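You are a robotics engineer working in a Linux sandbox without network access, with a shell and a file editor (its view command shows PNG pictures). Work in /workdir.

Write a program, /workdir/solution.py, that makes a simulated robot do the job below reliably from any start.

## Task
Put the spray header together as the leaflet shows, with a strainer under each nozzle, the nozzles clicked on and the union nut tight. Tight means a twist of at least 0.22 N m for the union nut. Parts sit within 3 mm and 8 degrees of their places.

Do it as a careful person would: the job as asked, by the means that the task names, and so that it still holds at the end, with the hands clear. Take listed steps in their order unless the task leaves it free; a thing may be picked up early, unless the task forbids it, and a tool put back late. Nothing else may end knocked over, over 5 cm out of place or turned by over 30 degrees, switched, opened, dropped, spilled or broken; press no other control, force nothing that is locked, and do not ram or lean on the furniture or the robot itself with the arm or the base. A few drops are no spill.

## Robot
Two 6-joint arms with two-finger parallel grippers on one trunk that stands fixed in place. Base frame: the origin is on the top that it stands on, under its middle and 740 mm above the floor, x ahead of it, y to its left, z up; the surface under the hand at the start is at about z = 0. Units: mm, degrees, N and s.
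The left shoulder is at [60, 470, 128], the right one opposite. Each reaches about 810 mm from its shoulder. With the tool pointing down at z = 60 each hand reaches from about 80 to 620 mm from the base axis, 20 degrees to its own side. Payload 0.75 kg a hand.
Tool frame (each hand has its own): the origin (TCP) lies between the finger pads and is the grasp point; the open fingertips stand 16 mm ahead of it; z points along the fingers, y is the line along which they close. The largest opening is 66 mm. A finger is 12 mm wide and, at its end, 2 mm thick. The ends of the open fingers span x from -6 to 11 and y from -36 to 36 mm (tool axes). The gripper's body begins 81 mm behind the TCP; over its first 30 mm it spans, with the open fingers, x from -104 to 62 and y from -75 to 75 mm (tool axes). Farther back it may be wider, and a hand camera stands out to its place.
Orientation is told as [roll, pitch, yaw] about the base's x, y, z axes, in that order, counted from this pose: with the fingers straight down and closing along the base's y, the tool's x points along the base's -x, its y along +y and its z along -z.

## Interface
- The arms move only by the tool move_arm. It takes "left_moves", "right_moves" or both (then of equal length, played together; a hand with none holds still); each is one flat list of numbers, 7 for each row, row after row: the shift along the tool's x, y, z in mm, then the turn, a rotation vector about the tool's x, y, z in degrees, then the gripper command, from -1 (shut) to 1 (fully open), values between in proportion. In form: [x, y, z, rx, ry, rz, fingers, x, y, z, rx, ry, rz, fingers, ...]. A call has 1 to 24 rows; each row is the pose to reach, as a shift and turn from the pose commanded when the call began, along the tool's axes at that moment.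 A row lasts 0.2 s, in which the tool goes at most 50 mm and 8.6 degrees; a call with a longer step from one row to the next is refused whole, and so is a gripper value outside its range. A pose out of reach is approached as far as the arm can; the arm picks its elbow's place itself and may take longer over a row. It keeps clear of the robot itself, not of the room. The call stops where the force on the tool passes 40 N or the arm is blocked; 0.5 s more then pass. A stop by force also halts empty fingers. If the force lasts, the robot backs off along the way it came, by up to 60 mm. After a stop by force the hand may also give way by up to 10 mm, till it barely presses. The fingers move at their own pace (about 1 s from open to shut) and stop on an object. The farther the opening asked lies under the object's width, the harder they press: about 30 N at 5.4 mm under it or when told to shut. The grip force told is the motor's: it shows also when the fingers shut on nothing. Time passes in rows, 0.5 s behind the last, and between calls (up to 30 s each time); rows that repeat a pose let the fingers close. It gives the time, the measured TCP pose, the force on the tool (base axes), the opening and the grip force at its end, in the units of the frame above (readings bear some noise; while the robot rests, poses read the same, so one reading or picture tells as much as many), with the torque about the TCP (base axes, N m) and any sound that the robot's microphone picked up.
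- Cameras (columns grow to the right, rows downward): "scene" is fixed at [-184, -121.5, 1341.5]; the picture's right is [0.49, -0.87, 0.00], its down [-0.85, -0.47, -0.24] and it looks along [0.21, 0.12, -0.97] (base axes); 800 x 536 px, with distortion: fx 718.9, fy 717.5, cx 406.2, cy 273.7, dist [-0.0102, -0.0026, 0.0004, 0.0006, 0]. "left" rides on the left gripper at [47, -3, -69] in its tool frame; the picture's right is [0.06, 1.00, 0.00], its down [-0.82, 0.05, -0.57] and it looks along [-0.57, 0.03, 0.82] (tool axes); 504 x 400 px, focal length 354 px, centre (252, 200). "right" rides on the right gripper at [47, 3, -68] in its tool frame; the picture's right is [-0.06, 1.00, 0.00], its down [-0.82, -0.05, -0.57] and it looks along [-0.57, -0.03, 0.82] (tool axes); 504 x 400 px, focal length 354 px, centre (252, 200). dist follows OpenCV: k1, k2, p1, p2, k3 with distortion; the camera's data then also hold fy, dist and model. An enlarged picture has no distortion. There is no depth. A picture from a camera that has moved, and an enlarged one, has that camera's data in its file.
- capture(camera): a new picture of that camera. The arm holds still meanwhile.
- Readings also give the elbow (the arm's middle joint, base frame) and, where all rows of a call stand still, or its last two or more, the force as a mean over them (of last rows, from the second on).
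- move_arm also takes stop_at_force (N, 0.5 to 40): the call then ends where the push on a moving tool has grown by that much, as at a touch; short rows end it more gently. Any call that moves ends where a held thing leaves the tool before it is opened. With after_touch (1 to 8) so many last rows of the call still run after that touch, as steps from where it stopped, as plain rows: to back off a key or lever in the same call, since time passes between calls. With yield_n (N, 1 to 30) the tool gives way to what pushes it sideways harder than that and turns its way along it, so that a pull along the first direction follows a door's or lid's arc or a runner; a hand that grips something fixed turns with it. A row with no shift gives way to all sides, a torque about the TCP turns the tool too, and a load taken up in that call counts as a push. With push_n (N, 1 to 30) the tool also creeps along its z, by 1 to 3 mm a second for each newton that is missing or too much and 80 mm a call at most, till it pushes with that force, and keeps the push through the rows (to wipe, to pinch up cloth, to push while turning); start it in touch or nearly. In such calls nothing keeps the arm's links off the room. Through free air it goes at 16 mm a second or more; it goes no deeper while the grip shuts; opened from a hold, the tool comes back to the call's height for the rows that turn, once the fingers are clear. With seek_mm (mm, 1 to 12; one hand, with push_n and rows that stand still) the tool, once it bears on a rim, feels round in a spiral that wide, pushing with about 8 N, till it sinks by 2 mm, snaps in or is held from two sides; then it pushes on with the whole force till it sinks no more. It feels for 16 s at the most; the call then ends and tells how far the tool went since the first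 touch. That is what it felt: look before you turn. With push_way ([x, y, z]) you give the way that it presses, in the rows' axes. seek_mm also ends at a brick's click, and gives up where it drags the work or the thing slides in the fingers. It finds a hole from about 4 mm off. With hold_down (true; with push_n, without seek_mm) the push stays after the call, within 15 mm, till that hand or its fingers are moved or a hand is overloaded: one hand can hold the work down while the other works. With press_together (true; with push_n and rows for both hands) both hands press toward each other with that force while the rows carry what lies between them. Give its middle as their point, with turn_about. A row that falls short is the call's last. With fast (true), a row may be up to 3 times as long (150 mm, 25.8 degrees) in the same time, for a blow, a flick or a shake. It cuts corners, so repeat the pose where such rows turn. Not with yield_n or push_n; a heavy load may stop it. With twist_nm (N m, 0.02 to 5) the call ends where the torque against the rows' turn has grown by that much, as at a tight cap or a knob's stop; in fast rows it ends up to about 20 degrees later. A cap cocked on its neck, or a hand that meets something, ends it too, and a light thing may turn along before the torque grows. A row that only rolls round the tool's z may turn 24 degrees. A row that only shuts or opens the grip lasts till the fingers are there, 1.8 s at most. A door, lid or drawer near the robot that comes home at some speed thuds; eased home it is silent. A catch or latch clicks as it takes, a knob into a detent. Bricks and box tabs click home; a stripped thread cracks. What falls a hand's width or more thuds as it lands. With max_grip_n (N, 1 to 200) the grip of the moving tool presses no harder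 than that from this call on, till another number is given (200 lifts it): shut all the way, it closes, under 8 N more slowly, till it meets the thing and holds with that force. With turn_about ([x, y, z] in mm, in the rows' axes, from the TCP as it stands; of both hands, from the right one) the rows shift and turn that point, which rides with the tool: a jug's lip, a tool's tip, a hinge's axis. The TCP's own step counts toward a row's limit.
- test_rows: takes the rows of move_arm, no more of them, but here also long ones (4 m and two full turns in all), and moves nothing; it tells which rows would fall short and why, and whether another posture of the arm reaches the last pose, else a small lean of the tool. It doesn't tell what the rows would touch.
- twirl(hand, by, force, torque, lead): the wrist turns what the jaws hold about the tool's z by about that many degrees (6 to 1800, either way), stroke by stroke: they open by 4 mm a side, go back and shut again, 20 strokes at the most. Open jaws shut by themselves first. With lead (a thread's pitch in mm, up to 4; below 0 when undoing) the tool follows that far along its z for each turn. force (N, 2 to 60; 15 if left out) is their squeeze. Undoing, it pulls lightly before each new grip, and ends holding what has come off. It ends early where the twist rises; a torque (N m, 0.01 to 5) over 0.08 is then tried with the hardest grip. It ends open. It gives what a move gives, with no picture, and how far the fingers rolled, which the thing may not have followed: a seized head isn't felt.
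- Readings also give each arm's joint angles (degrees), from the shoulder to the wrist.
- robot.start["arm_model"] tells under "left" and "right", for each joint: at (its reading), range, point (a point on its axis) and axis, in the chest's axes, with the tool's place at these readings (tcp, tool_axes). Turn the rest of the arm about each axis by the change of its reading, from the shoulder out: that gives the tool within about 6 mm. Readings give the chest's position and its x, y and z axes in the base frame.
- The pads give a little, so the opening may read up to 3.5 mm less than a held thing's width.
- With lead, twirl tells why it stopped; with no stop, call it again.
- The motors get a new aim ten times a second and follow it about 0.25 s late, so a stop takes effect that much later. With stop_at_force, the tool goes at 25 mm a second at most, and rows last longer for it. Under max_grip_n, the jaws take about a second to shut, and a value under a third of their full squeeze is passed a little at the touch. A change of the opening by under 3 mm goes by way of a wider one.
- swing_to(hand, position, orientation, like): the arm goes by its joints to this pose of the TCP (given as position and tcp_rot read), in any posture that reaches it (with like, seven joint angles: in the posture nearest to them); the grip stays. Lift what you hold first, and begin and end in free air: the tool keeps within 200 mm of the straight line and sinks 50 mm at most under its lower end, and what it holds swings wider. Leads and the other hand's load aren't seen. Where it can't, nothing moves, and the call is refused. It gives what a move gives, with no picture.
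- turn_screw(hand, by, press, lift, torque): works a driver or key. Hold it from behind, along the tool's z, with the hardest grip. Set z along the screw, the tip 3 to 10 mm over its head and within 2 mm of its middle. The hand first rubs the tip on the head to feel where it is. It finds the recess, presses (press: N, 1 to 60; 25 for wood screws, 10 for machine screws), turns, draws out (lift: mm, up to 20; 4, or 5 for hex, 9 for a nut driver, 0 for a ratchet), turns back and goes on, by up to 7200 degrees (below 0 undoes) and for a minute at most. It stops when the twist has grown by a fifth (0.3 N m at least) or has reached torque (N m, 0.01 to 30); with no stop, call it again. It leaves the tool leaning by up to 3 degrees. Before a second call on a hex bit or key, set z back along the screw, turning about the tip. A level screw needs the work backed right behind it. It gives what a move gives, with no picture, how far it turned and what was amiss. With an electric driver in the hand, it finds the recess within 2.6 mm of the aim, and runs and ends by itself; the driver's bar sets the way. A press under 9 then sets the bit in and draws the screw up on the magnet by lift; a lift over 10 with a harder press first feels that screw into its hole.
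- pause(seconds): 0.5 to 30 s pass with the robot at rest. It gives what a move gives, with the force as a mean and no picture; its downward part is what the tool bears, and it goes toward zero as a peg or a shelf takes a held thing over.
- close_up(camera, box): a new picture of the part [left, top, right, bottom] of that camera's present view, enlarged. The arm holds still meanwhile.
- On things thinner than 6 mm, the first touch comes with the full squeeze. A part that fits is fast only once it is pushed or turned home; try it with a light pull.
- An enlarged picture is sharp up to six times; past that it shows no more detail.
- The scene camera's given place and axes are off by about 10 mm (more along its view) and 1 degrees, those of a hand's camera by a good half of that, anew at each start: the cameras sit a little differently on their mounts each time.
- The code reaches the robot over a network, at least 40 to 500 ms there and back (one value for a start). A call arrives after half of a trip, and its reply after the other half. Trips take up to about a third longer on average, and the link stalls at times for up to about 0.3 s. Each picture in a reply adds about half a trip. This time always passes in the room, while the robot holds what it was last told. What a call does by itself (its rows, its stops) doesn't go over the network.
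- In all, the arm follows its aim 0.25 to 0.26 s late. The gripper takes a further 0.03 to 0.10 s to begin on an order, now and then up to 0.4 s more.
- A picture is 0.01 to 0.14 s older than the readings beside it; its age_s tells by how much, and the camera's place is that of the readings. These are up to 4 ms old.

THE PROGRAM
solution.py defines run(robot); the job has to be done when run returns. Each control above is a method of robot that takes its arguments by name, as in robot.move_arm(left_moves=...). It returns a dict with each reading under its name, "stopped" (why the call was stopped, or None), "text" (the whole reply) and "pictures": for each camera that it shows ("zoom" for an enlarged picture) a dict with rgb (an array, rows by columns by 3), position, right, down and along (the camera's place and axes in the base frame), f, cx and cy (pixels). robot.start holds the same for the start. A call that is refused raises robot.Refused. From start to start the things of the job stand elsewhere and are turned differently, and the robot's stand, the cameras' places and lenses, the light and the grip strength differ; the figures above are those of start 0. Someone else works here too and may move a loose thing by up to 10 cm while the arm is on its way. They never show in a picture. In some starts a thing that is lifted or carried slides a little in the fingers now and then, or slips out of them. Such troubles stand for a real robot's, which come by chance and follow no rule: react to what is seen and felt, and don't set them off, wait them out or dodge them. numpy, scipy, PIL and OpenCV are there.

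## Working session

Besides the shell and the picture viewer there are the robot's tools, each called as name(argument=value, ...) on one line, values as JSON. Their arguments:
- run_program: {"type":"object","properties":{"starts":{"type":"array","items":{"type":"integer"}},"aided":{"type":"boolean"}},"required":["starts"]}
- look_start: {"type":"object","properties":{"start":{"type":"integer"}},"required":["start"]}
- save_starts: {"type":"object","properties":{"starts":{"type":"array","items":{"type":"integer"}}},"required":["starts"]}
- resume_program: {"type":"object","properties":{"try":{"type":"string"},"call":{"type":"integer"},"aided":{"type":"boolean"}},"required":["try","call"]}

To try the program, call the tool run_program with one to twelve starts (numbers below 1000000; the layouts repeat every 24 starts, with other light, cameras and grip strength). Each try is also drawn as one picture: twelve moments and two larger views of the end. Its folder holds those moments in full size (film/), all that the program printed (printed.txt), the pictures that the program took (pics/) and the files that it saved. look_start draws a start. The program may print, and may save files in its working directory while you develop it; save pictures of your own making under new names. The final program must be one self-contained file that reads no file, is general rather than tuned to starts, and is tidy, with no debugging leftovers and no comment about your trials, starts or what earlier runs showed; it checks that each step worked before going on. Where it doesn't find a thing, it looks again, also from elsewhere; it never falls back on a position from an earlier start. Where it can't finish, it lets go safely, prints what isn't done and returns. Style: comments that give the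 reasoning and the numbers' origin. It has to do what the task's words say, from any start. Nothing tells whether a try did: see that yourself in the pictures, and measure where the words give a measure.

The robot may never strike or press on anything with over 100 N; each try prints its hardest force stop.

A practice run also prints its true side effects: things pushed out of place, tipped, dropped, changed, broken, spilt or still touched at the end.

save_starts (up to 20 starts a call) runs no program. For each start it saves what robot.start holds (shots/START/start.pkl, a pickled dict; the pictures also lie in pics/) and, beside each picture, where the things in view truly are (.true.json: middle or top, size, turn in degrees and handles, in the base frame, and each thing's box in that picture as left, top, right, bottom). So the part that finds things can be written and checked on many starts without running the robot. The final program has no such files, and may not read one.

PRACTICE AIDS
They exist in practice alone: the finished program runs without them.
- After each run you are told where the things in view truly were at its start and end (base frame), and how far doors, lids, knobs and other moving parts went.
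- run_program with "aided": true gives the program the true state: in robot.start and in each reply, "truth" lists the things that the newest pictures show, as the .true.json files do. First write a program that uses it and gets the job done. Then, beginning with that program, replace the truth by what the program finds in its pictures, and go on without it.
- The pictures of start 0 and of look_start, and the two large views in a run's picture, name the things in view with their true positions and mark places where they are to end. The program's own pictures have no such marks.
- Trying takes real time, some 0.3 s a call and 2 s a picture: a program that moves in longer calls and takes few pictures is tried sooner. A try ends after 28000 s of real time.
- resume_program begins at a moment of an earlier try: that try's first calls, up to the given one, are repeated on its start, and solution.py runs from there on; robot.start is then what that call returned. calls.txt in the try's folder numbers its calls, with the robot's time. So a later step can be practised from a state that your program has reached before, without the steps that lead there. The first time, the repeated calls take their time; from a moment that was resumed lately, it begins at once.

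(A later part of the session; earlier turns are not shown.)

run_program(starts=[730332,754693,712790,778623,516712,146993,830154,456379,504356,379965,199246,913703])

```text
start 730332: the program ran to its end; ended at 1146 s after 877 calls; force stops 0; side effects: none; picture: runs/051_start730332/film.png
truly, at the start (base frame, mm): spray header middle [180.0, 75.0, 20.0], turned -94.0 degrees; jet strainer middle [178.0, 405.0, 16.0], turned 75.0 degrees; jet strainer middle [220.0, 394.0, 16.0], turned 75.0 degrees; jet strainer middle [263.0, 383.0, 16.0], turned 75.0 degrees; jet strainer middle [305.0, 371.0, 16.0], turned 75.0 degrees; jet strainer middle [167.0, 363.0, 16.0], turned 75.0 degrees; jet strainer middle [209.0, 352.0, 16.0], turned 75.0 degrees; jet strainer middle [252.0, 340.0, 16.0], turned 75.0 degrees; jet strainer middle [294.0, 329.0, 16.0], turned 75.0 degrees; flow restrictor middle [294.0, 79.0, 14.0], turned 85.0 degrees; sealing washer middle [325.0, 169.0, 4.0], turned 106.0 degrees; hose tail middle [364.0, 61.0, 22.0], turned 115.0 degrees; red nozzle middle [68.0, -88.0, 17.0], turned 85.0 degrees; blue nozzle middle [208.0, -189.0, 17.0], turned 108.0 degrees; blue nozzle middle [144.0, -289.0, 17.0], turned 105.0 degrees; red nozzle middle [215.0, -119.0, 17.0], turned 87.0 degrees
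truly, at the end (base frame, mm): spray header middle [180.0, 75.0, 20.0], turned -94.0 degrees; flow restrictor middle [180.0, 76.0, 38.0], turned 72.0 degrees; hose tail middle [180.0, 75.0, 69.0], turned 140.0 degrees; red nozzle middle [147.0, 196.0, 41.0], turned 11.0 degrees; blue nozzle middle [227.0, 134.0, 41.0], turned 136.0 degrees; blue nozzle middle [218.0, 11.0, 41.0], turned 112.0 degrees; red nozzle middle [230.0, 190.0, 41.0], turned 99.0 degrees; red nozzle middle [129.0, -39.0, 41.0], turned 86.0 degrees; blue nozzle middle [134.0, 17.0, 41.0], turned 120.0 degrees; blue nozzle middle [143.0, 140.0, 41.0], turned -114.0 degrees; red nozzle middle [213.0, -46.0, 41.0], turned 102.0 degrees; union nut middle [180.0, 75.0, 47.0], turned 90.0 degrees; strainer block middle [220.0, 377.0, 7.0], turned -105.0 degrees; spout tube middle [310.0, 595.0, 68.0], turned 0.0 degrees; plunger knob middle [290.0, 515.0, 12.0], turned 90.0 degrees; portion collar middle [220.0, 515.0, 5.0], turned 90.0 degrees
Taking stock, as the blue nozzle is not at [ 387. -120.].
The spray header is assembled.

start 754693: the program ran to its end; ended at 1171 s after 880 calls; force stops 0; side effects: none; picture: runs/051_start754693/film.png
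truly, at the start (base frame, mm): spray header middle [171.0, 89.0, 20.0], turned -73.0 degrees; jet strainer middle [111.0, 339.0, 16.0], turned 97.0 degrees; jet strainer middle [155.0, 344.0, 16.0], turned 97.0 degrees; jet strainer middle [198.0, 349.0, 16.0], turned 97.0 degrees; jet strainer middle [242.0, 355.0, 16.0], turned 97.0 degrees; jet strainer middle [116.0, 295.0, 16.0], turned 97.0 degrees; jet strainer middle [160.0, 301.0, 16.0], turned 97.0 degrees; jet strainer middle [203.0, 306.0, 16.0], turned 97.0 degrees; jet strainer middle [247.0, 311.0, 16.0], turned 97.0 degrees; flow restrictor middle [321.0, 216.0, 14.0], turned 80.0 degrees; sealing washer middle [303.0, 146.0, 4.0], turned 101.0 degrees; hose tail middle [341.0, 75.0, 22.0], turned 110.0 degrees; red nozzle middle [126.0, -113.0, 17.0], turned 72.0 degrees; blue nozzle middle [345.0, -119.0, 17.0], turned 84.0 degrees; blue nozzle middle [46.0, -194.0, 17.0], turned 106.0 degrees; red nozzle middle [179.0, -95.0, 17.0], turned 81.0 degrees
truly, at the end (base frame, mm): spray header middle [171.0, 89.0, 20.0], turned -73.0 degrees; jet strainer middle [176.0, 214.0, 36.0], turned 99.0 degrees; hose tail middle [172.0, 89.0, 69.0], turned -149.0 degrees; red nozzle middle [97.0, 189.0, 41.0], turned 90.0 degrees; blue nozzle middle [193.0, 161.0, 41.0], turned -158.0 degrees; blue nozzle middle [113.0, 136.0, 41.0], turned -67.0 degrees; red nozzle middle [177.0, 214.0, 41.0], turned 124.0 degrees; red nozzle middle [166.0, -36.0, 41.0], turned 97.0 degrees; blue nozzle middle [230.0, 42.0, 41.0], turned 37.0 degrees; blue nozzle middle [150.0, 18.0, 41.0], turned 15.0 degrees; red nozzle middle [246.0, -11.0, 41.0], turned 133.0 degrees; union nut middle [171.0, 89.0, 47.0], turned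 169.0 degrees; plunger knob middle [290.0, 515.0, 12.0], turned 90.0 degrees; portion collar middle [220.0, 515.0, 5.0], turned 90.0 degrees; strainer block middle [173.0, 334.0, 7.0], turned -85.0 degrees; portion collar middle [160.0, 515.0, 5.0], turned 90.0 degrees
The spray header is assembled.

start 712790: the program ran to its end; ended at 1266 s after 939 calls; force stops 1, the hardest at 49 N; side effects: none; picture: runs/051_start712790/film.png
truly, at the start (base frame, mm): spray header middle [217.0, 68.0, 20.0], turned -82.0 degrees; jet strainer middle [151.0, 346.0, 16.0], turned 117.0 degrees; jet strainer middle [190.0, 366.0, 16.0], turned 117.0 degrees; jet strainer middle [230.0, 385.0, 16.0], turned 117.0 degrees; jet strainer middle [269.0, 405.0, 16.0], turned 117.0 degrees; jet strainer middle [171.0, 307.0, 16.0], turned 117.0 degrees; jet strainer middle [210.0, 326.0, 16.0], turned 117.0 degrees; jet strainer middle [249.0, 346.0, 16.0], turned 117.0 degrees; jet strainer middle [289.0, 366.0, 16.0], turned 117.0 degrees; flow restrictor middle [319.0, 201.0, 14.0], turned 110.0 degrees; sealing washer middle [347.0, 110.0, 4.0], turned 87.0 degrees; hose tail middle [351.0, 46.0, 22.0], turned 77.0 degrees; red nozzle middle [93.0, -80.0, 17.0], turned 75.0 degrees; blue nozzle middle [213.0, -172.0, 17.0], turned 81.0 degrees; blue nozzle middle [71.0, -218.0, 17.0], turned 98.0 degrees; red nozzle middle [150.0, -114.0, 17.0], turned 83.0 degrees
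truly, at the end (base frame, mm): spray header middle [217.0, 69.0, 20.0], turned -82.0 degrees; jet strainer middle [159.0, 180.0, 36.0], turned 83.0 degrees; flow restrictor middle [217.0, 69.0, 38.0], turned 133.0 degrees; hose tail middle [217.0, 69.0, 69.0], turned -176.0 degrees; red nozzle middle [242.0, 192.0, 41.0], turned 90.0 degrees; blue nozzle middle [167.0, 125.0, 41.0], turned 72.0 degrees; blue nozzle middle [268.0, 14.0, 41.0], turned 47.0 degrees; red nozzle middle [159.0, 180.0, 41.0], turned 87.0 degrees; red nozzle middle [192.0, -54.0, 41.0], turned 51.0 degrees; blue nozzle middle [185.0, 2.0, 41.0], turned -37.0 degrees; blue nozzle middle [250.0, 137.0, 41.0], turned 171.0 degrees; red nozzle middle [275.0, -42.0, 41.0], turned 98.0 degrees; union nut middle [217.0, 69.0, 47.0], turned -116.0 degrees; strainer block middle [207.0, 366.0, 7.0], turned -64.0 degrees; spout tube middle [310.0, 595.0, 68.0], turned 0.0 degrees; plunger knob middle [290.0, 515.0, 12.0], turned 90.0 degrees
Taking stock, as the left hand was stopped: stopped in row 1 (left hand): the force on the tool passed its limit at 49 N (the readings are from after the stop); the commanded pose is now the measured one.
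The spray header is assembled.

start 778623: the program ran to its end; ended at 1204 s after 921 calls; force stops 1, the hardest at 48 N; side effects: none; picture: runs/051_start778623/film.png
truly, at the start (base frame, mm): spray header middle [195.0, 66.0, 20.0], turned -67.0 degrees; jet strainer middle [184.0, 387.0, 16.0], turned 71.0 degrees; jet strainer middle [225.0, 372.0, 16.0], turned 71.0 degrees; jet strainer middle [267.0, 358.0, 16.0], turned 71.0 degrees; jet strainer middle [308.0, 344.0, 16.0], turned 71.0 degrees; jet strainer middle [169.0, 345.0, 16.0], turned 71.0 degrees; jet strainer middle [211.0, 331.0, 16.0], turned 71.0 degrees; jet strainer middle [253.0, 317.0, 16.0], turned 71.0 degrees; jet strainer middle [294.0, 302.0, 16.0], turned 71.0 degrees; flow restrictor middle [352.0, 241.0, 14.0], turned 84.0 degrees; sealing washer middle [335.0, 118.0, 4.0], turned 82.0 degrees; hose tail middle [340.0, 46.0, 22.0], turned 72.0 degrees; red nozzle middle [129.0, -131.0, 17.0], turned 98.0 degrees; blue nozzle middle [340.0, -123.0, 17.0], turned 90.0 degrees; blue nozzle middle [193.0, -289.0, 17.0], turned 80.0 degrees; red nozzle middle [213.0, -164.0, 17.0], turned 114.0 degrees
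truly, at the end (base frame, mm): spray header middle [195.0, 66.0, 20.0], turned -67.0 degrees; flow restrictor middle [195.0, 67.0, 38.0], turned -171.0 degrees; hose tail middle [196.0, 66.0, 69.0], turned 177.0 degrees; red nozzle middle [187.0, 192.0, 41.0], turned 115.0 degrees; blue nozzle middle [208.0, 140.0, 41.0], turned 129.0 degrees; blue nozzle middle [181.0, -7.0, 41.0], turned 101.0 degrees; red nozzle middle [280.0, -25.0, 41.0], turned 115.0 degrees; red nozzle middle [203.0, -59.0, 41.0], turned 67.0 degrees; blue nozzle middle [132.0, 107.0, 41.0], turned 112.0 degrees; blue nozzle middle [258.0, 26.0, 41.0], turned 5.0 degrees; red nozzle middle [110.0, 158.0, 41.0], turned 95.0 degrees; union nut middle [195.0, 66.0, 47.0], turned 137.0 degrees; strainer block middle [224.0, 355.0, 7.0], turned -109.0 degrees; spout tube middle [310.0, 595.0, 68.0], turned 0.0 degrees; plunger knob middle [290.0, 515.0, 12.0], turned 90.0 degrees; portion collar middle [220.0, 515.0, 5.0], turned 90.0 degrees
Taking stock, as the left hand was stopped: stopped in row 1 (left hand): the force on the tool passed its limit at 48 N (the readings are from after the stop); the commanded pose is now the measured one.
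The spray header is assembled.

start 516712: the program ran to its end; ended at 1048 s after 876 calls; force stops 0; side effects: none; picture: runs/051_start516712/film.png
truly, at the start (base frame, mm): spray header middle [217.0, 54.0, 20.0], turned -93.0 degrees; jet strainer middle [93.0, 342.0, 16.0], turned 83.0 degrees; jet strainer middle [137.0, 336.0, 16.0], turned 83.0 degrees; jet strainer middle [180.0, 331.0, 16.0], turned 83.0 degrees; jet strainer middle [224.0, 325.0, 16.0], turned 83.0 degrees; jet strainer middle [87.0, 298.0, 16.0], turned 83.0 degrees; jet strainer middle [131.0, 293.0, 16.0], turned 83.0 degrees; jet strainer middle [175.0, 287.0, 16.0], turned 83.0 degrees; jet strainer middle [218.0, 281.0, 16.0], turned 83.0 degrees; flow restrictor middle [355.0, 208.0, 14.0], turned 103.0 degrees; sealing washer middle [321.0, 155.0, 4.0], turned 87.0 degrees; hose tail middle [343.0, 65.0, 22.0], turned 111.0 degrees; red nozzle middle [115.0, -21.0, 17.0], turned 87.0 degrees; blue nozzle middle [332.0, -160.0, 17.0], turned 109.0 degrees; blue nozzle middle [91.0, -254.0, 17.0], turned 125.0 degrees; red nozzle middle [97.0, -78.0, 17.0], turned 64.0 degrees
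truly, at the end (base frame, mm): spray header middle [216.0, 57.0, 20.0], turned -93.0 degrees; jet strainer middle [265.0, 172.0, 36.0], turned 86.0 degrees; hose tail middle [216.0, 57.0, 69.0], turned -144.0 degrees; red nozzle middle [181.0, 177.0, 41.0], turned 45.0 degrees; blue nozzle middle [177.0, 121.0, 41.0], turned 106.0 degrees; blue nozzle middle [170.0, -3.0, 41.0], turned 120.0 degrees; red nozzle middle [265.0, 172.0, 41.0], turned 96.0 degrees; red nozzle middle [251.0, -64.0, 41.0], turned 70.0 degrees; blue nozzle middle [254.0, -8.0, 41.0], turned 101.0 degrees; blue nozzle middle [261.0, 116.0, 41.0], turned 99.0 degrees; red nozzle middle [167.0, -59.0, 41.0], turned 102.0 degrees; union nut middle [216.0, 57.0, 47.0], turned 0.0 degrees; spout tube middle [310.0, 595.0, 68.0], turned 0.0 degrees; plunger knob middle [290.0, 515.0, 12.0], turned 90.0 degrees; portion collar middle [220.0, 515.0, 5.0], turned 90.0 degrees; strainer block middle [145.0, 328.0, 7.0], turned -98.0 degrees
The spray header is assembled.

start 146993: the program ran to its end; ended at 1136 s after 809 calls; force stops 0; side effects: none; picture: runs/051_start146993/film.png
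truly, at the start (base frame, mm): spray header middle [173.0, 28.0, 20.0], turned -87.0 degrees; jet strainer middle [154.0, 289.0, 16.0], turned 82.0 degrees; jet strainer middle [198.0, 283.0, 16.0], turned 82.0 degrees; jet strainer middle [241.0, 276.0, 16.0], turned 82.0 degrees; jet strainer middle [285.0, 270.0, 16.0], turned 82.0 degrees; jet strainer middle [148.0, 245.0, 16.0], turned 82.0 degrees; jet strainer middle [192.0, 239.0, 16.0], turned 82.0 degrees; jet strainer middle [235.0, 233.0, 16.0], turned 82.0 degrees; jet strainer middle [279.0, 227.0, 16.0], turned 82.0 degrees; flow restrictor middle [373.0, 174.0, 14.0], turned 121.0 degrees; sealing washer middle [361.0, 17.0, 4.0], turned 106.0 degrees; hose tail middle [283.0, 66.0, 22.0], turned 95.0 degrees; red nozzle middle [21.0, -119.0, 17.0], turned 70.0 degrees; blue nozzle middle [342.0, -234.0, 17.0], turned 125.0 degrees; blue nozzle middle [63.0, -203.0, 17.0], turned 86.0 degrees; red nozzle middle [155.0, -161.0, 17.0], turned 81.0 degrees
truly, at the end (base frame, mm): spray header middle [171.0, 35.0, 20.0], turned -87.0 degrees; jet strainer middle [123.0, 150.0, 36.0], turned 56.0 degrees; hose tail middle [171.0, 35.0, 69.0], turned 78.0 degrees; red nozzle middle [207.0, 154.0, 41.0], turned 52.0 degrees; blue nozzle middle [216.0, -25.0, 41.0], turned 107.0 degrees; blue nozzle middle [126.0, 95.0, 41.0], turned 96.0 degrees; red nozzle middle [123.0, 150.0, 41.0], turned 95.0 degrees; red nozzle middle [134.0, -85.0, 41.0], turned 98.0 degrees; blue nozzle middle [132.0, -29.0, 41.0], turned 127.0 degrees; blue nozzle middle [210.0, 98.0, 42.0], turned -170.0 degrees; red nozzle middle [218.0, -81.0, 41.0], turned 91.0 degrees; union nut middle [171.0, 35.0, 47.0], turned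 80.0 degrees; spout tube middle [310.0, 545.0, 68.0], turned 0.0 degrees; plunger knob middle [290.0, 465.0, 12.0], turned 90.0 degrees; portion collar middle [220.0, 465.0, 5.0], turned 90.0 degrees; portion collar middle [160.0, 465.0, 5.0], turned 90.0 degrees
The spray header is assembled.

start 830154: the program ran to its end; ended at 1199 s after 867 calls; force stops 0; side effects: none; picture: runs/051_start830154/film.png
truly, at the start (base frame, mm): spray header middle [231.0, 115.0, 20.0], turned -85.0 degrees; jet strainer middle [155.0, 375.0, 16.0], turned 82.0 degrees; jet strainer middle [198.0, 369.0, 16.0], turned 82.0 degrees; jet strainer middle [242.0, 363.0, 16.0], turned 82.0 degrees; jet strainer middle [285.0, 357.0, 16.0], turned 82.0 degrees; jet strainer middle [149.0, 332.0, 16.0], turned 82.0 degrees; jet strainer middle [192.0, 326.0, 16.0], turned 82.0 degrees; jet strainer middle [236.0, 320.0, 16.0], turned 82.0 degrees; jet strainer middle [279.0, 314.0, 16.0], turned 82.0 degrees; flow restrictor middle [358.0, 242.0, 14.0], turned 82.0 degrees; sealing washer middle [337.0, 161.0, 4.0], turned 79.0 degrees; hose tail middle [360.0, 66.0, 22.0], turned 84.0 degrees; red nozzle middle [88.0, -76.0, 17.0], turned 94.0 degrees; blue nozzle middle [157.0, -104.0, 17.0], turned 114.0 degrees; blue nozzle middle [156.0, -229.0, 17.0], turned 74.0 degrees; red nozzle middle [94.0, -13.0, 17.0], turned 105.0 degrees
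truly, at the end (base frame, mm): spray header middle [231.0, 116.0, 20.0], turned -85.0 degrees; jet strainer middle [178.0, 229.0, 36.0], turned 65.0 degrees; hose tail middle [231.0, 116.0, 69.0], turned 178.0 degrees; red nozzle middle [178.0, 229.0, 41.0], turned 94.0 degrees; blue nozzle middle [266.0, 182.0, 41.0], turned 129.0 degrees; blue nozzle middle [194.0, 51.0, 41.0], turned -160.0 degrees; red nozzle middle [261.0, 237.0, 41.0], turned 82.0 degrees; red nozzle middle [200.0, -5.0, 41.0], turned 89.0 degrees; blue nozzle middle [278.0, 59.0, 41.0], turned 63.0 degrees; blue nozzle middle [183.0, 174.0, 41.0], turned -123.0 degrees; red nozzle middle [284.0, 2.0, 41.0], turned 87.0 degrees; union nut middle [231.0, 116.0, 47.0], turned -152.0 degrees; spout tube middle [310.0, 595.0, 68.0], turned 0.0 degrees; strainer block middle [203.0, 357.0, 7.0], turned -99.0 degrees; plunger knob middle [290.0, 515.0, 12.0], turned 90.0 degrees; portion collar middle [220.0, 515.0, 5.0], turned 90.0 degrees
The spray header is assembled.

start 456379: the program ran to its end; ended at 1303 s after 902 calls; force stops 0; side effects: none; picture: runs/051_start456379/film.png
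truly, at the start (base frame, mm): spray header middle [175.0, 100.0, 20.0], turned -92.0 degrees; jet strainer middle [97.0, 352.0, 16.0], turned 97.0 degrees; jet strainer middle [141.0, 358.0, 16.0], turned 97.0 degrees; jet strainer middle [185.0, 363.0, 16.0], turned 97.0 degrees; jet strainer middle [228.0, 368.0, 16.0], turned 97.0 degrees; jet strainer middle [103.0, 309.0, 16.0], turned 97.0 degrees; jet strainer middle [146.0, 314.0, 16.0], turned 97.0 degrees; jet strainer middle [190.0, 319.0, 16.0], turned 97.0 degrees; jet strainer middle [234.0, 325.0, 16.0], turned 97.0 degrees; flow restrictor middle [269.0, 154.0, 14.0], turned 89.0 degrees; sealing washer middle [324.0, 157.0, 4.0], turned 109.0 degrees; hose tail middle [352.0, 61.0, 22.0], turned 64.0 degrees; red nozzle middle [128.0, -113.0, 17.0], turned 117.0 degrees; blue nozzle middle [214.0, -173.0, 17.0], turned 96.0 degrees; blue nozzle middle [27.0, -198.0, 17.0], turned 78.0 degrees; red nozzle middle [332.0, -98.0, 17.0], turned 121.0 degrees
truly, at the end (base frame, mm): spray header middle [175.0, 101.0, 20.0], turned -92.0 degrees; hose tail middle [175.0, 101.0, 69.0], turned 163.0 degrees; red nozzle middle [138.0, 220.0, 41.0], turned 129.0 degrees; blue nozzle middle [219.0, 161.0, 41.0], turned -89.0 degrees; blue nozzle middle [130.0, 40.0, 41.0], turned 62.0 degrees; red nozzle middle [128.0, -15.0, 41.0], turned 30.0 degrees; red nozzle middle [212.0, -19.0, 41.0], turned 61.0 degrees; blue nozzle middle [215.0, 38.0, 42.0], turned 65.0 degrees; blue nozzle middle [135.0, 164.0, 41.0], turned 69.0 degrees; red nozzle middle [221.0, 217.0, 41.0], turned 79.0 degrees; union nut middle [175.0, 101.0, 47.0], turned 73.0 degrees; plunger knob middle [290.0, 515.0, 12.0], turned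 90.0 degrees; portion collar middle [220.0, 515.0, 5.0], turned 90.0 degrees; strainer block middle [158.0, 349.0, 7.0], turned -84.0 degrees; portion collar middle [160.0, 515.0, 5.0], turned 90.0 degrees; spray header leaflet middle [496.0, -39.0, 133.0], turned -88.0 degrees
The spray header is assembled.

start 504356: the program ran to its end; ended at 1221 s after 908 calls; force stops 0; side effects: none; picture: runs/051_start504356/film.png
truly, at the start (base frame, mm): spray header middle [172.0, 54.0, 20.0], turned -93.0 degrees; jet strainer middle [99.0, 352.0, 16.0], turned 56.0 degrees; jet strainer middle [135.0, 328.0, 16.0], turned 56.0 degrees; jet strainer middle [172.0, 303.0, 16.0], turned 56.0 degrees; jet strainer middle [209.0, 279.0, 16.0], turned 56.0 degrees; jet strainer middle [74.0, 316.0, 16.0], turned 56.0 degrees; jet strainer middle [111.0, 291.0, 16.0], turned 56.0 degrees; jet strainer middle [148.0, 267.0, 16.0], turned 56.0 degrees; jet strainer middle [184.0, 242.0, 16.0], turned 56.0 degrees; flow restrictor middle [323.0, 250.0, 14.0], turned 99.0 degrees; sealing washer middle [347.0, 119.0, 4.0], turned 86.0 degrees; hose tail middle [272.0, 113.0, 22.0], turned 85.0 degrees; red nozzle middle [101.0, -141.0, 17.0], turned 118.0 degrees; blue nozzle middle [224.0, -184.0, 17.0], turned 63.0 degrees; blue nozzle middle [74.0, -216.0, 17.0], turned 93.0 degrees; red nozzle middle [183.0, -128.0, 17.0], turned 97.0 degrees
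truly, at the end (base frame, mm): spray header middle [172.0, 56.0, 20.0], turned -93.0 degrees; jet strainer middle [137.0, 176.0, 36.0], turned 53.0 degrees; hose tail middle [172.0, 56.0, 69.0], turned 51.0 degrees; red nozzle middle [124.0, -60.0, 41.0], turned 111.0 degrees; blue nozzle middle [133.0, 121.0, 41.0], turned 105.0 degrees; blue nozzle middle [217.0, 116.0, 41.0], turned 97.0 degrees; red nozzle middle [220.0, 172.0, 41.0], turned 110.0 degrees; red nozzle middle [208.0, -64.0, 41.0], turned 76.0 degrees; blue nozzle middle [211.0, -8.0, 41.0], turned 128.0 degrees; blue nozzle middle [127.0, -4.0, 41.0], turned 2.0 degrees; red nozzle middle [136.0, 175.0, 42.0], turned 125.0 degrees; union nut middle [172.0, 56.0, 47.0], turned 171.0 degrees; plunger knob middle [290.0, 515.0, 12.0], turned 90.0 degrees; portion collar middle [220.0, 515.0, 5.0], turned 90.0 degrees; strainer block middle [136.0, 315.0, 7.0], turned -124.0 degrees; portion collar middle [160.0, 515.0, 5.0], turned 90.0 degrees
The spray header is assembled.

start 379965: the program ran to its end; ended at 1112 s after 842 calls; force stops 0; side effects: none; picture: runs/051_start379965/film.png
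truly, at the start (base frame, mm): spray header middle [221.0, 100.0, 20.0], turned -90.0 degrees; jet strainer middle [200.0, 396.0, 16.0], turned 73.0 degrees; jet strainer middle [242.0, 383.0, 16.0], turned 73.0 degrees; jet strainer middle [284.0, 370.0, 16.0], turned 73.0 degrees; jet strainer middle [326.0, 357.0, 16.0], turned 73.0 degrees; jet strainer middle [187.0, 354.0, 16.0], turned 73.0 degrees; jet strainer middle [229.0, 341.0, 16.0], turned 73.0 degrees; jet strainer middle [271.0, 328.0, 16.0], turned 73.0 degrees; jet strainer middle [313.0, 315.0, 16.0], turned 73.0 degrees; flow restrictor middle [367.0, 173.0, 14.0], turned 87.0 degrees; sealing washer middle [389.0, 72.0, 4.0], turned 92.0 degrees; hose tail middle [329.0, 48.0, 22.0], turned 114.0 degrees; red nozzle middle [109.0, -110.0, 17.0], turned 74.0 degrees; blue nozzle middle [84.0, -184.0, 17.0], turned 81.0 degrees; blue nozzle middle [280.0, -283.0, 17.0], turned 78.0 degrees; red nozzle middle [190.0, -119.0, 17.0], turned 122.0 degrees
truly, at the end (base frame, mm): spray header middle [221.0, 101.0, 20.0], turned -90.0 degrees; jet strainer middle [178.0, 218.0, 36.0], turned 54.0 degrees; hose tail middle [220.0, 101.0, 69.0], turned 104.0 degrees; red nozzle middle [262.0, 218.0, 41.0], turned 108.0 degrees; blue nozzle middle [262.0, 163.0, 41.0], turned 87.0 degrees; blue nozzle middle [179.0, 38.0, 41.0], turned 54.0 degrees; red nozzle middle [178.0, 218.0, 41.0], turned 135.0 degrees; red nozzle middle [179.0, -17.0, 42.0], turned 90.0 degrees; blue nozzle middle [263.0, 39.0, 41.0], turned 111.0 degrees; blue nozzle middle [178.0, 162.0, 41.0], turned 131.0 degrees; red nozzle middle [263.0, -17.0, 41.0], turned 123.0 degrees; union nut middle [221.0, 101.0, 47.0],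 turned 83.0 degrees; strainer block middle [239.0, 367.0, 7.0], turned -107.0 degrees; spout tube middle [310.0, 595.0, 68.0], turned 0.0 degrees; plunger knob middle [290.0, 515.0, 12.0], turned 90.0 degrees; portion collar middle [220.0, 515.0, 5.0], turned 90.0 degrees
The spray header is assembled.

start 199246: the program ran to its end; ended at 1480 s after 942 calls; force stops 0; side effects: none; picture: runs/051_start199246/film.png
truly, at the start (base frame, mm): spray header middle [163.0, 87.0, 20.0], turned -90.0 degrees; jet strainer middle [169.0, 396.0, 16.0], turned 72.0 degrees; jet strainer middle [211.0, 382.0, 16.0], turned 72.0 degrees; jet strainer middle [252.0, 368.0, 16.0], turned 72.0 degrees; jet strainer middle [294.0, 354.0, 16.0], turned 72.0 degrees; jet strainer middle [155.0, 354.0, 16.0], turned 72.0 degrees; jet strainer middle [197.0, 340.0, 16.0], turned 72.0 degrees; jet strainer middle [239.0, 326.0, 16.0], turned 72.0 degrees; jet strainer middle [280.0, 312.0, 16.0], turned 72.0 degrees; flow restrictor middle [360.0, 196.0, 14.0], turned 107.0 degrees; sealing washer middle [262.0, 149.0, 4.0], turned 109.0 degrees; hose tail middle [273.0, -17.0, 22.0], turned 126.0 degrees; red nozzle middle [54.0, -110.0, 17.0], turned 100.0 degrees; blue nozzle middle [148.0, -94.0, 17.0], turned 90.0 degrees; blue nozzle middle [112.0, -232.0, 17.0], turned 66.0 degrees; red nozzle middle [330.0, -36.0, 17.0], turned 65.0 degrees
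truly, at the end (base frame, mm): spray header middle [163.0, 88.0, 20.0], turned -90.0 degrees; jet strainer middle [121.0, 206.0, 36.0], turned 45.0 degrees; flow restrictor middle [163.0, 88.0, 38.0], turned -167.0 degrees; hose tail middle [163.0, 88.0, 69.0], turned 118.0 degrees; red nozzle middle [121.0, 206.0, 41.0], turned 172.0 degrees; blue nozzle middle [205.0, 150.0, 41.0], turned 105.0 degrees; blue nozzle middle [121.0, 150.0, 41.0], turned 73.0 degrees; red nozzle middle [205.0, 206.0, 41.0], turned 96.0 degrees; red nozzle middle [120.0, -29.0, 41.0], turned 146.0 degrees; blue nozzle middle [121.0, 26.0, 41.0], turned 112.0 degrees; blue nozzle middle [205.0, 26.0, 41.0], turned 111.0 degrees; red nozzle middle [205.0, -30.0, 41.0], turned 69.0 degrees; union nut middle [163.0, 88.0, 47.0], turned 31.0 degrees; strainer block middle [214.0, 363.0, 7.0], turned -109.0 degrees; spout tube middle [310.0, 595.0, 68.0], turned 0.0 degrees; plunger knob middle [290.0, 515.0, 12.0], turned 90.0 degrees
Taking stock, as the red nozzle is not at [ 224. -172.].
The spray header is assembled.

start 913703: the program ran to its end; ended at 1126 s after 843 calls; force stops 0; side effects: none; picture: runs/051_start913703/film.png
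truly, at the start (base frame, mm): spray header middle [198.0, 109.0, 20.0], turned -86.0 degrees; jet strainer middle [238.0, 355.0, 16.0], turned 110.0 degrees; jet strainer middle [279.0, 370.0, 16.0], turned 110.0 degrees; jet strainer middle [321.0, 384.0, 16.0], turned 110.0 degrees; jet strainer middle [362.0, 399.0, 16.0], turned 110.0 degrees; jet strainer middle [252.0, 313.0, 16.0], turned 110.0 degrees; jet strainer middle [294.0, 328.0, 16.0], turned 110.0 degrees; jet strainer middle [335.0, 343.0, 16.0], turned 110.0 degrees; jet strainer middle [377.0, 358.0, 16.0], turned 110.0 degrees; flow restrictor middle [382.0, 137.0, 14.0], turned 67.0 degrees; sealing washer middle [307.0, 126.0, 4.0], turned 96.0 degrees; hose tail middle [342.0, 70.0, 22.0], turned 82.0 degrees; red nozzle middle [154.0, -106.0, 17.0], turned 100.0 degrees; blue nozzle middle [225.0, -194.0, 17.0], turned 86.0 degrees; blue nozzle middle [127.0, -255.0, 17.0], turned 80.0 degrees; red nozzle middle [307.0, -55.0, 17.0], turned 104.0 degrees
truly, at the end (base frame, mm): spray header middle [197.0, 110.0, 20.0], turned -86.0 degrees; jet strainer middle [147.0, 225.0, 36.0], turned 63.0 degrees; hose tail middle [197.0, 110.0, 69.0], turned 97.0 degrees; red nozzle middle [147.0, 225.0, 41.0], turned 110.0 degrees; blue nozzle middle [244.0, 52.0, 41.0], turned 95.0 degrees; blue nozzle middle [160.0, 45.0, 41.0], turned 26.0 degrees; red nozzle middle [231.0, 231.0, 41.0], turned 106.0 degrees; red nozzle middle [248.0, -4.0, 41.0], turned 77.0 degrees; blue nozzle middle [235.0, 175.0, 41.0], turned 52.0 degrees; blue nozzle middle [151.0, 169.0, 41.0], turned 40.0 degrees; red nozzle middle [164.0, -10.0, 41.0], turned 99.0 degrees; union nut middle [197.0, 110.0, 47.0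], turned 164.0 degrees; strainer block middle [294.0, 364.0, 7.0], turned -71.0 degrees; plunger knob middle [290.0, 515.0, 12.0], turned 90.0 degrees; portion collar middle [220.0, 515.0, 5.0], turned 90.0 degrees; portion collar middle [160.0, 515.0, 5.0], turned 90.0 degrees
Taking stock, as the union nut is not at [357.  -1.].
The spray header is assembled.
```

```bash
cd /workdir; cmp solution.py tmp/final_051.py && echo same; ls runs | tail -14; ls runs/051_start712790; cat runs/051_start712790/printed.txt; echo ----; cat runs/051_start778623/printed.txt
```

```text
same
050_start31
050_start32
051_start146993
051_start199246
051_start379965
051_start456379
051_start504356
051_start516712
051_start712790
051_start730332
051_start754693
051_start778623
051_start830154
051_start913703
calls.txt
film
film.png
pics
printed.txt
solution.py
Taking stock, as the left hand was stopped: stopped in row 1 (left hand): the force on the tool passed its limit at 49 N (the readings are from after the stop); the commanded pose is now the measured one.
The spray header is assembled.
----
Taking stock, as the left hand was stopped: stopped in row 1 (left hand): the force on the tool passed its limit at 48 N (the readings are from after the stop); the commanded pose is now the measured one.
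The spray header is assembled.
```

```bash
cd /workdir; grep -n -i "stop" runs/051_start712790/calls.txt | head -40; echo; head -5 runs/051_start712790/calls.txt | cut -c1-300; wc -l runs/051_start712790/calls.txt; ls src; wc -l src/*
```

```text
1 2.0 s move_arm
2 5.7 s move_arm
3 9.6 s move_arm
4 9.7 s capture
5 11.4 s move_arm
939 runs/051_start712790/calls.txt
a_base.py
b_view.py
c_cal.py
d_find.py
e_world.py
f_plan.py
g_job.py
h_run.py
  375 src/a_base.py
  327 src/b_view.py
  148 src/c_cal.py
  286 src/d_find.py
  206 src/e_world.py
  131 src/f_plan.py
  352 src/g_job.py
   14 src/h_run.py
 1839 total
```

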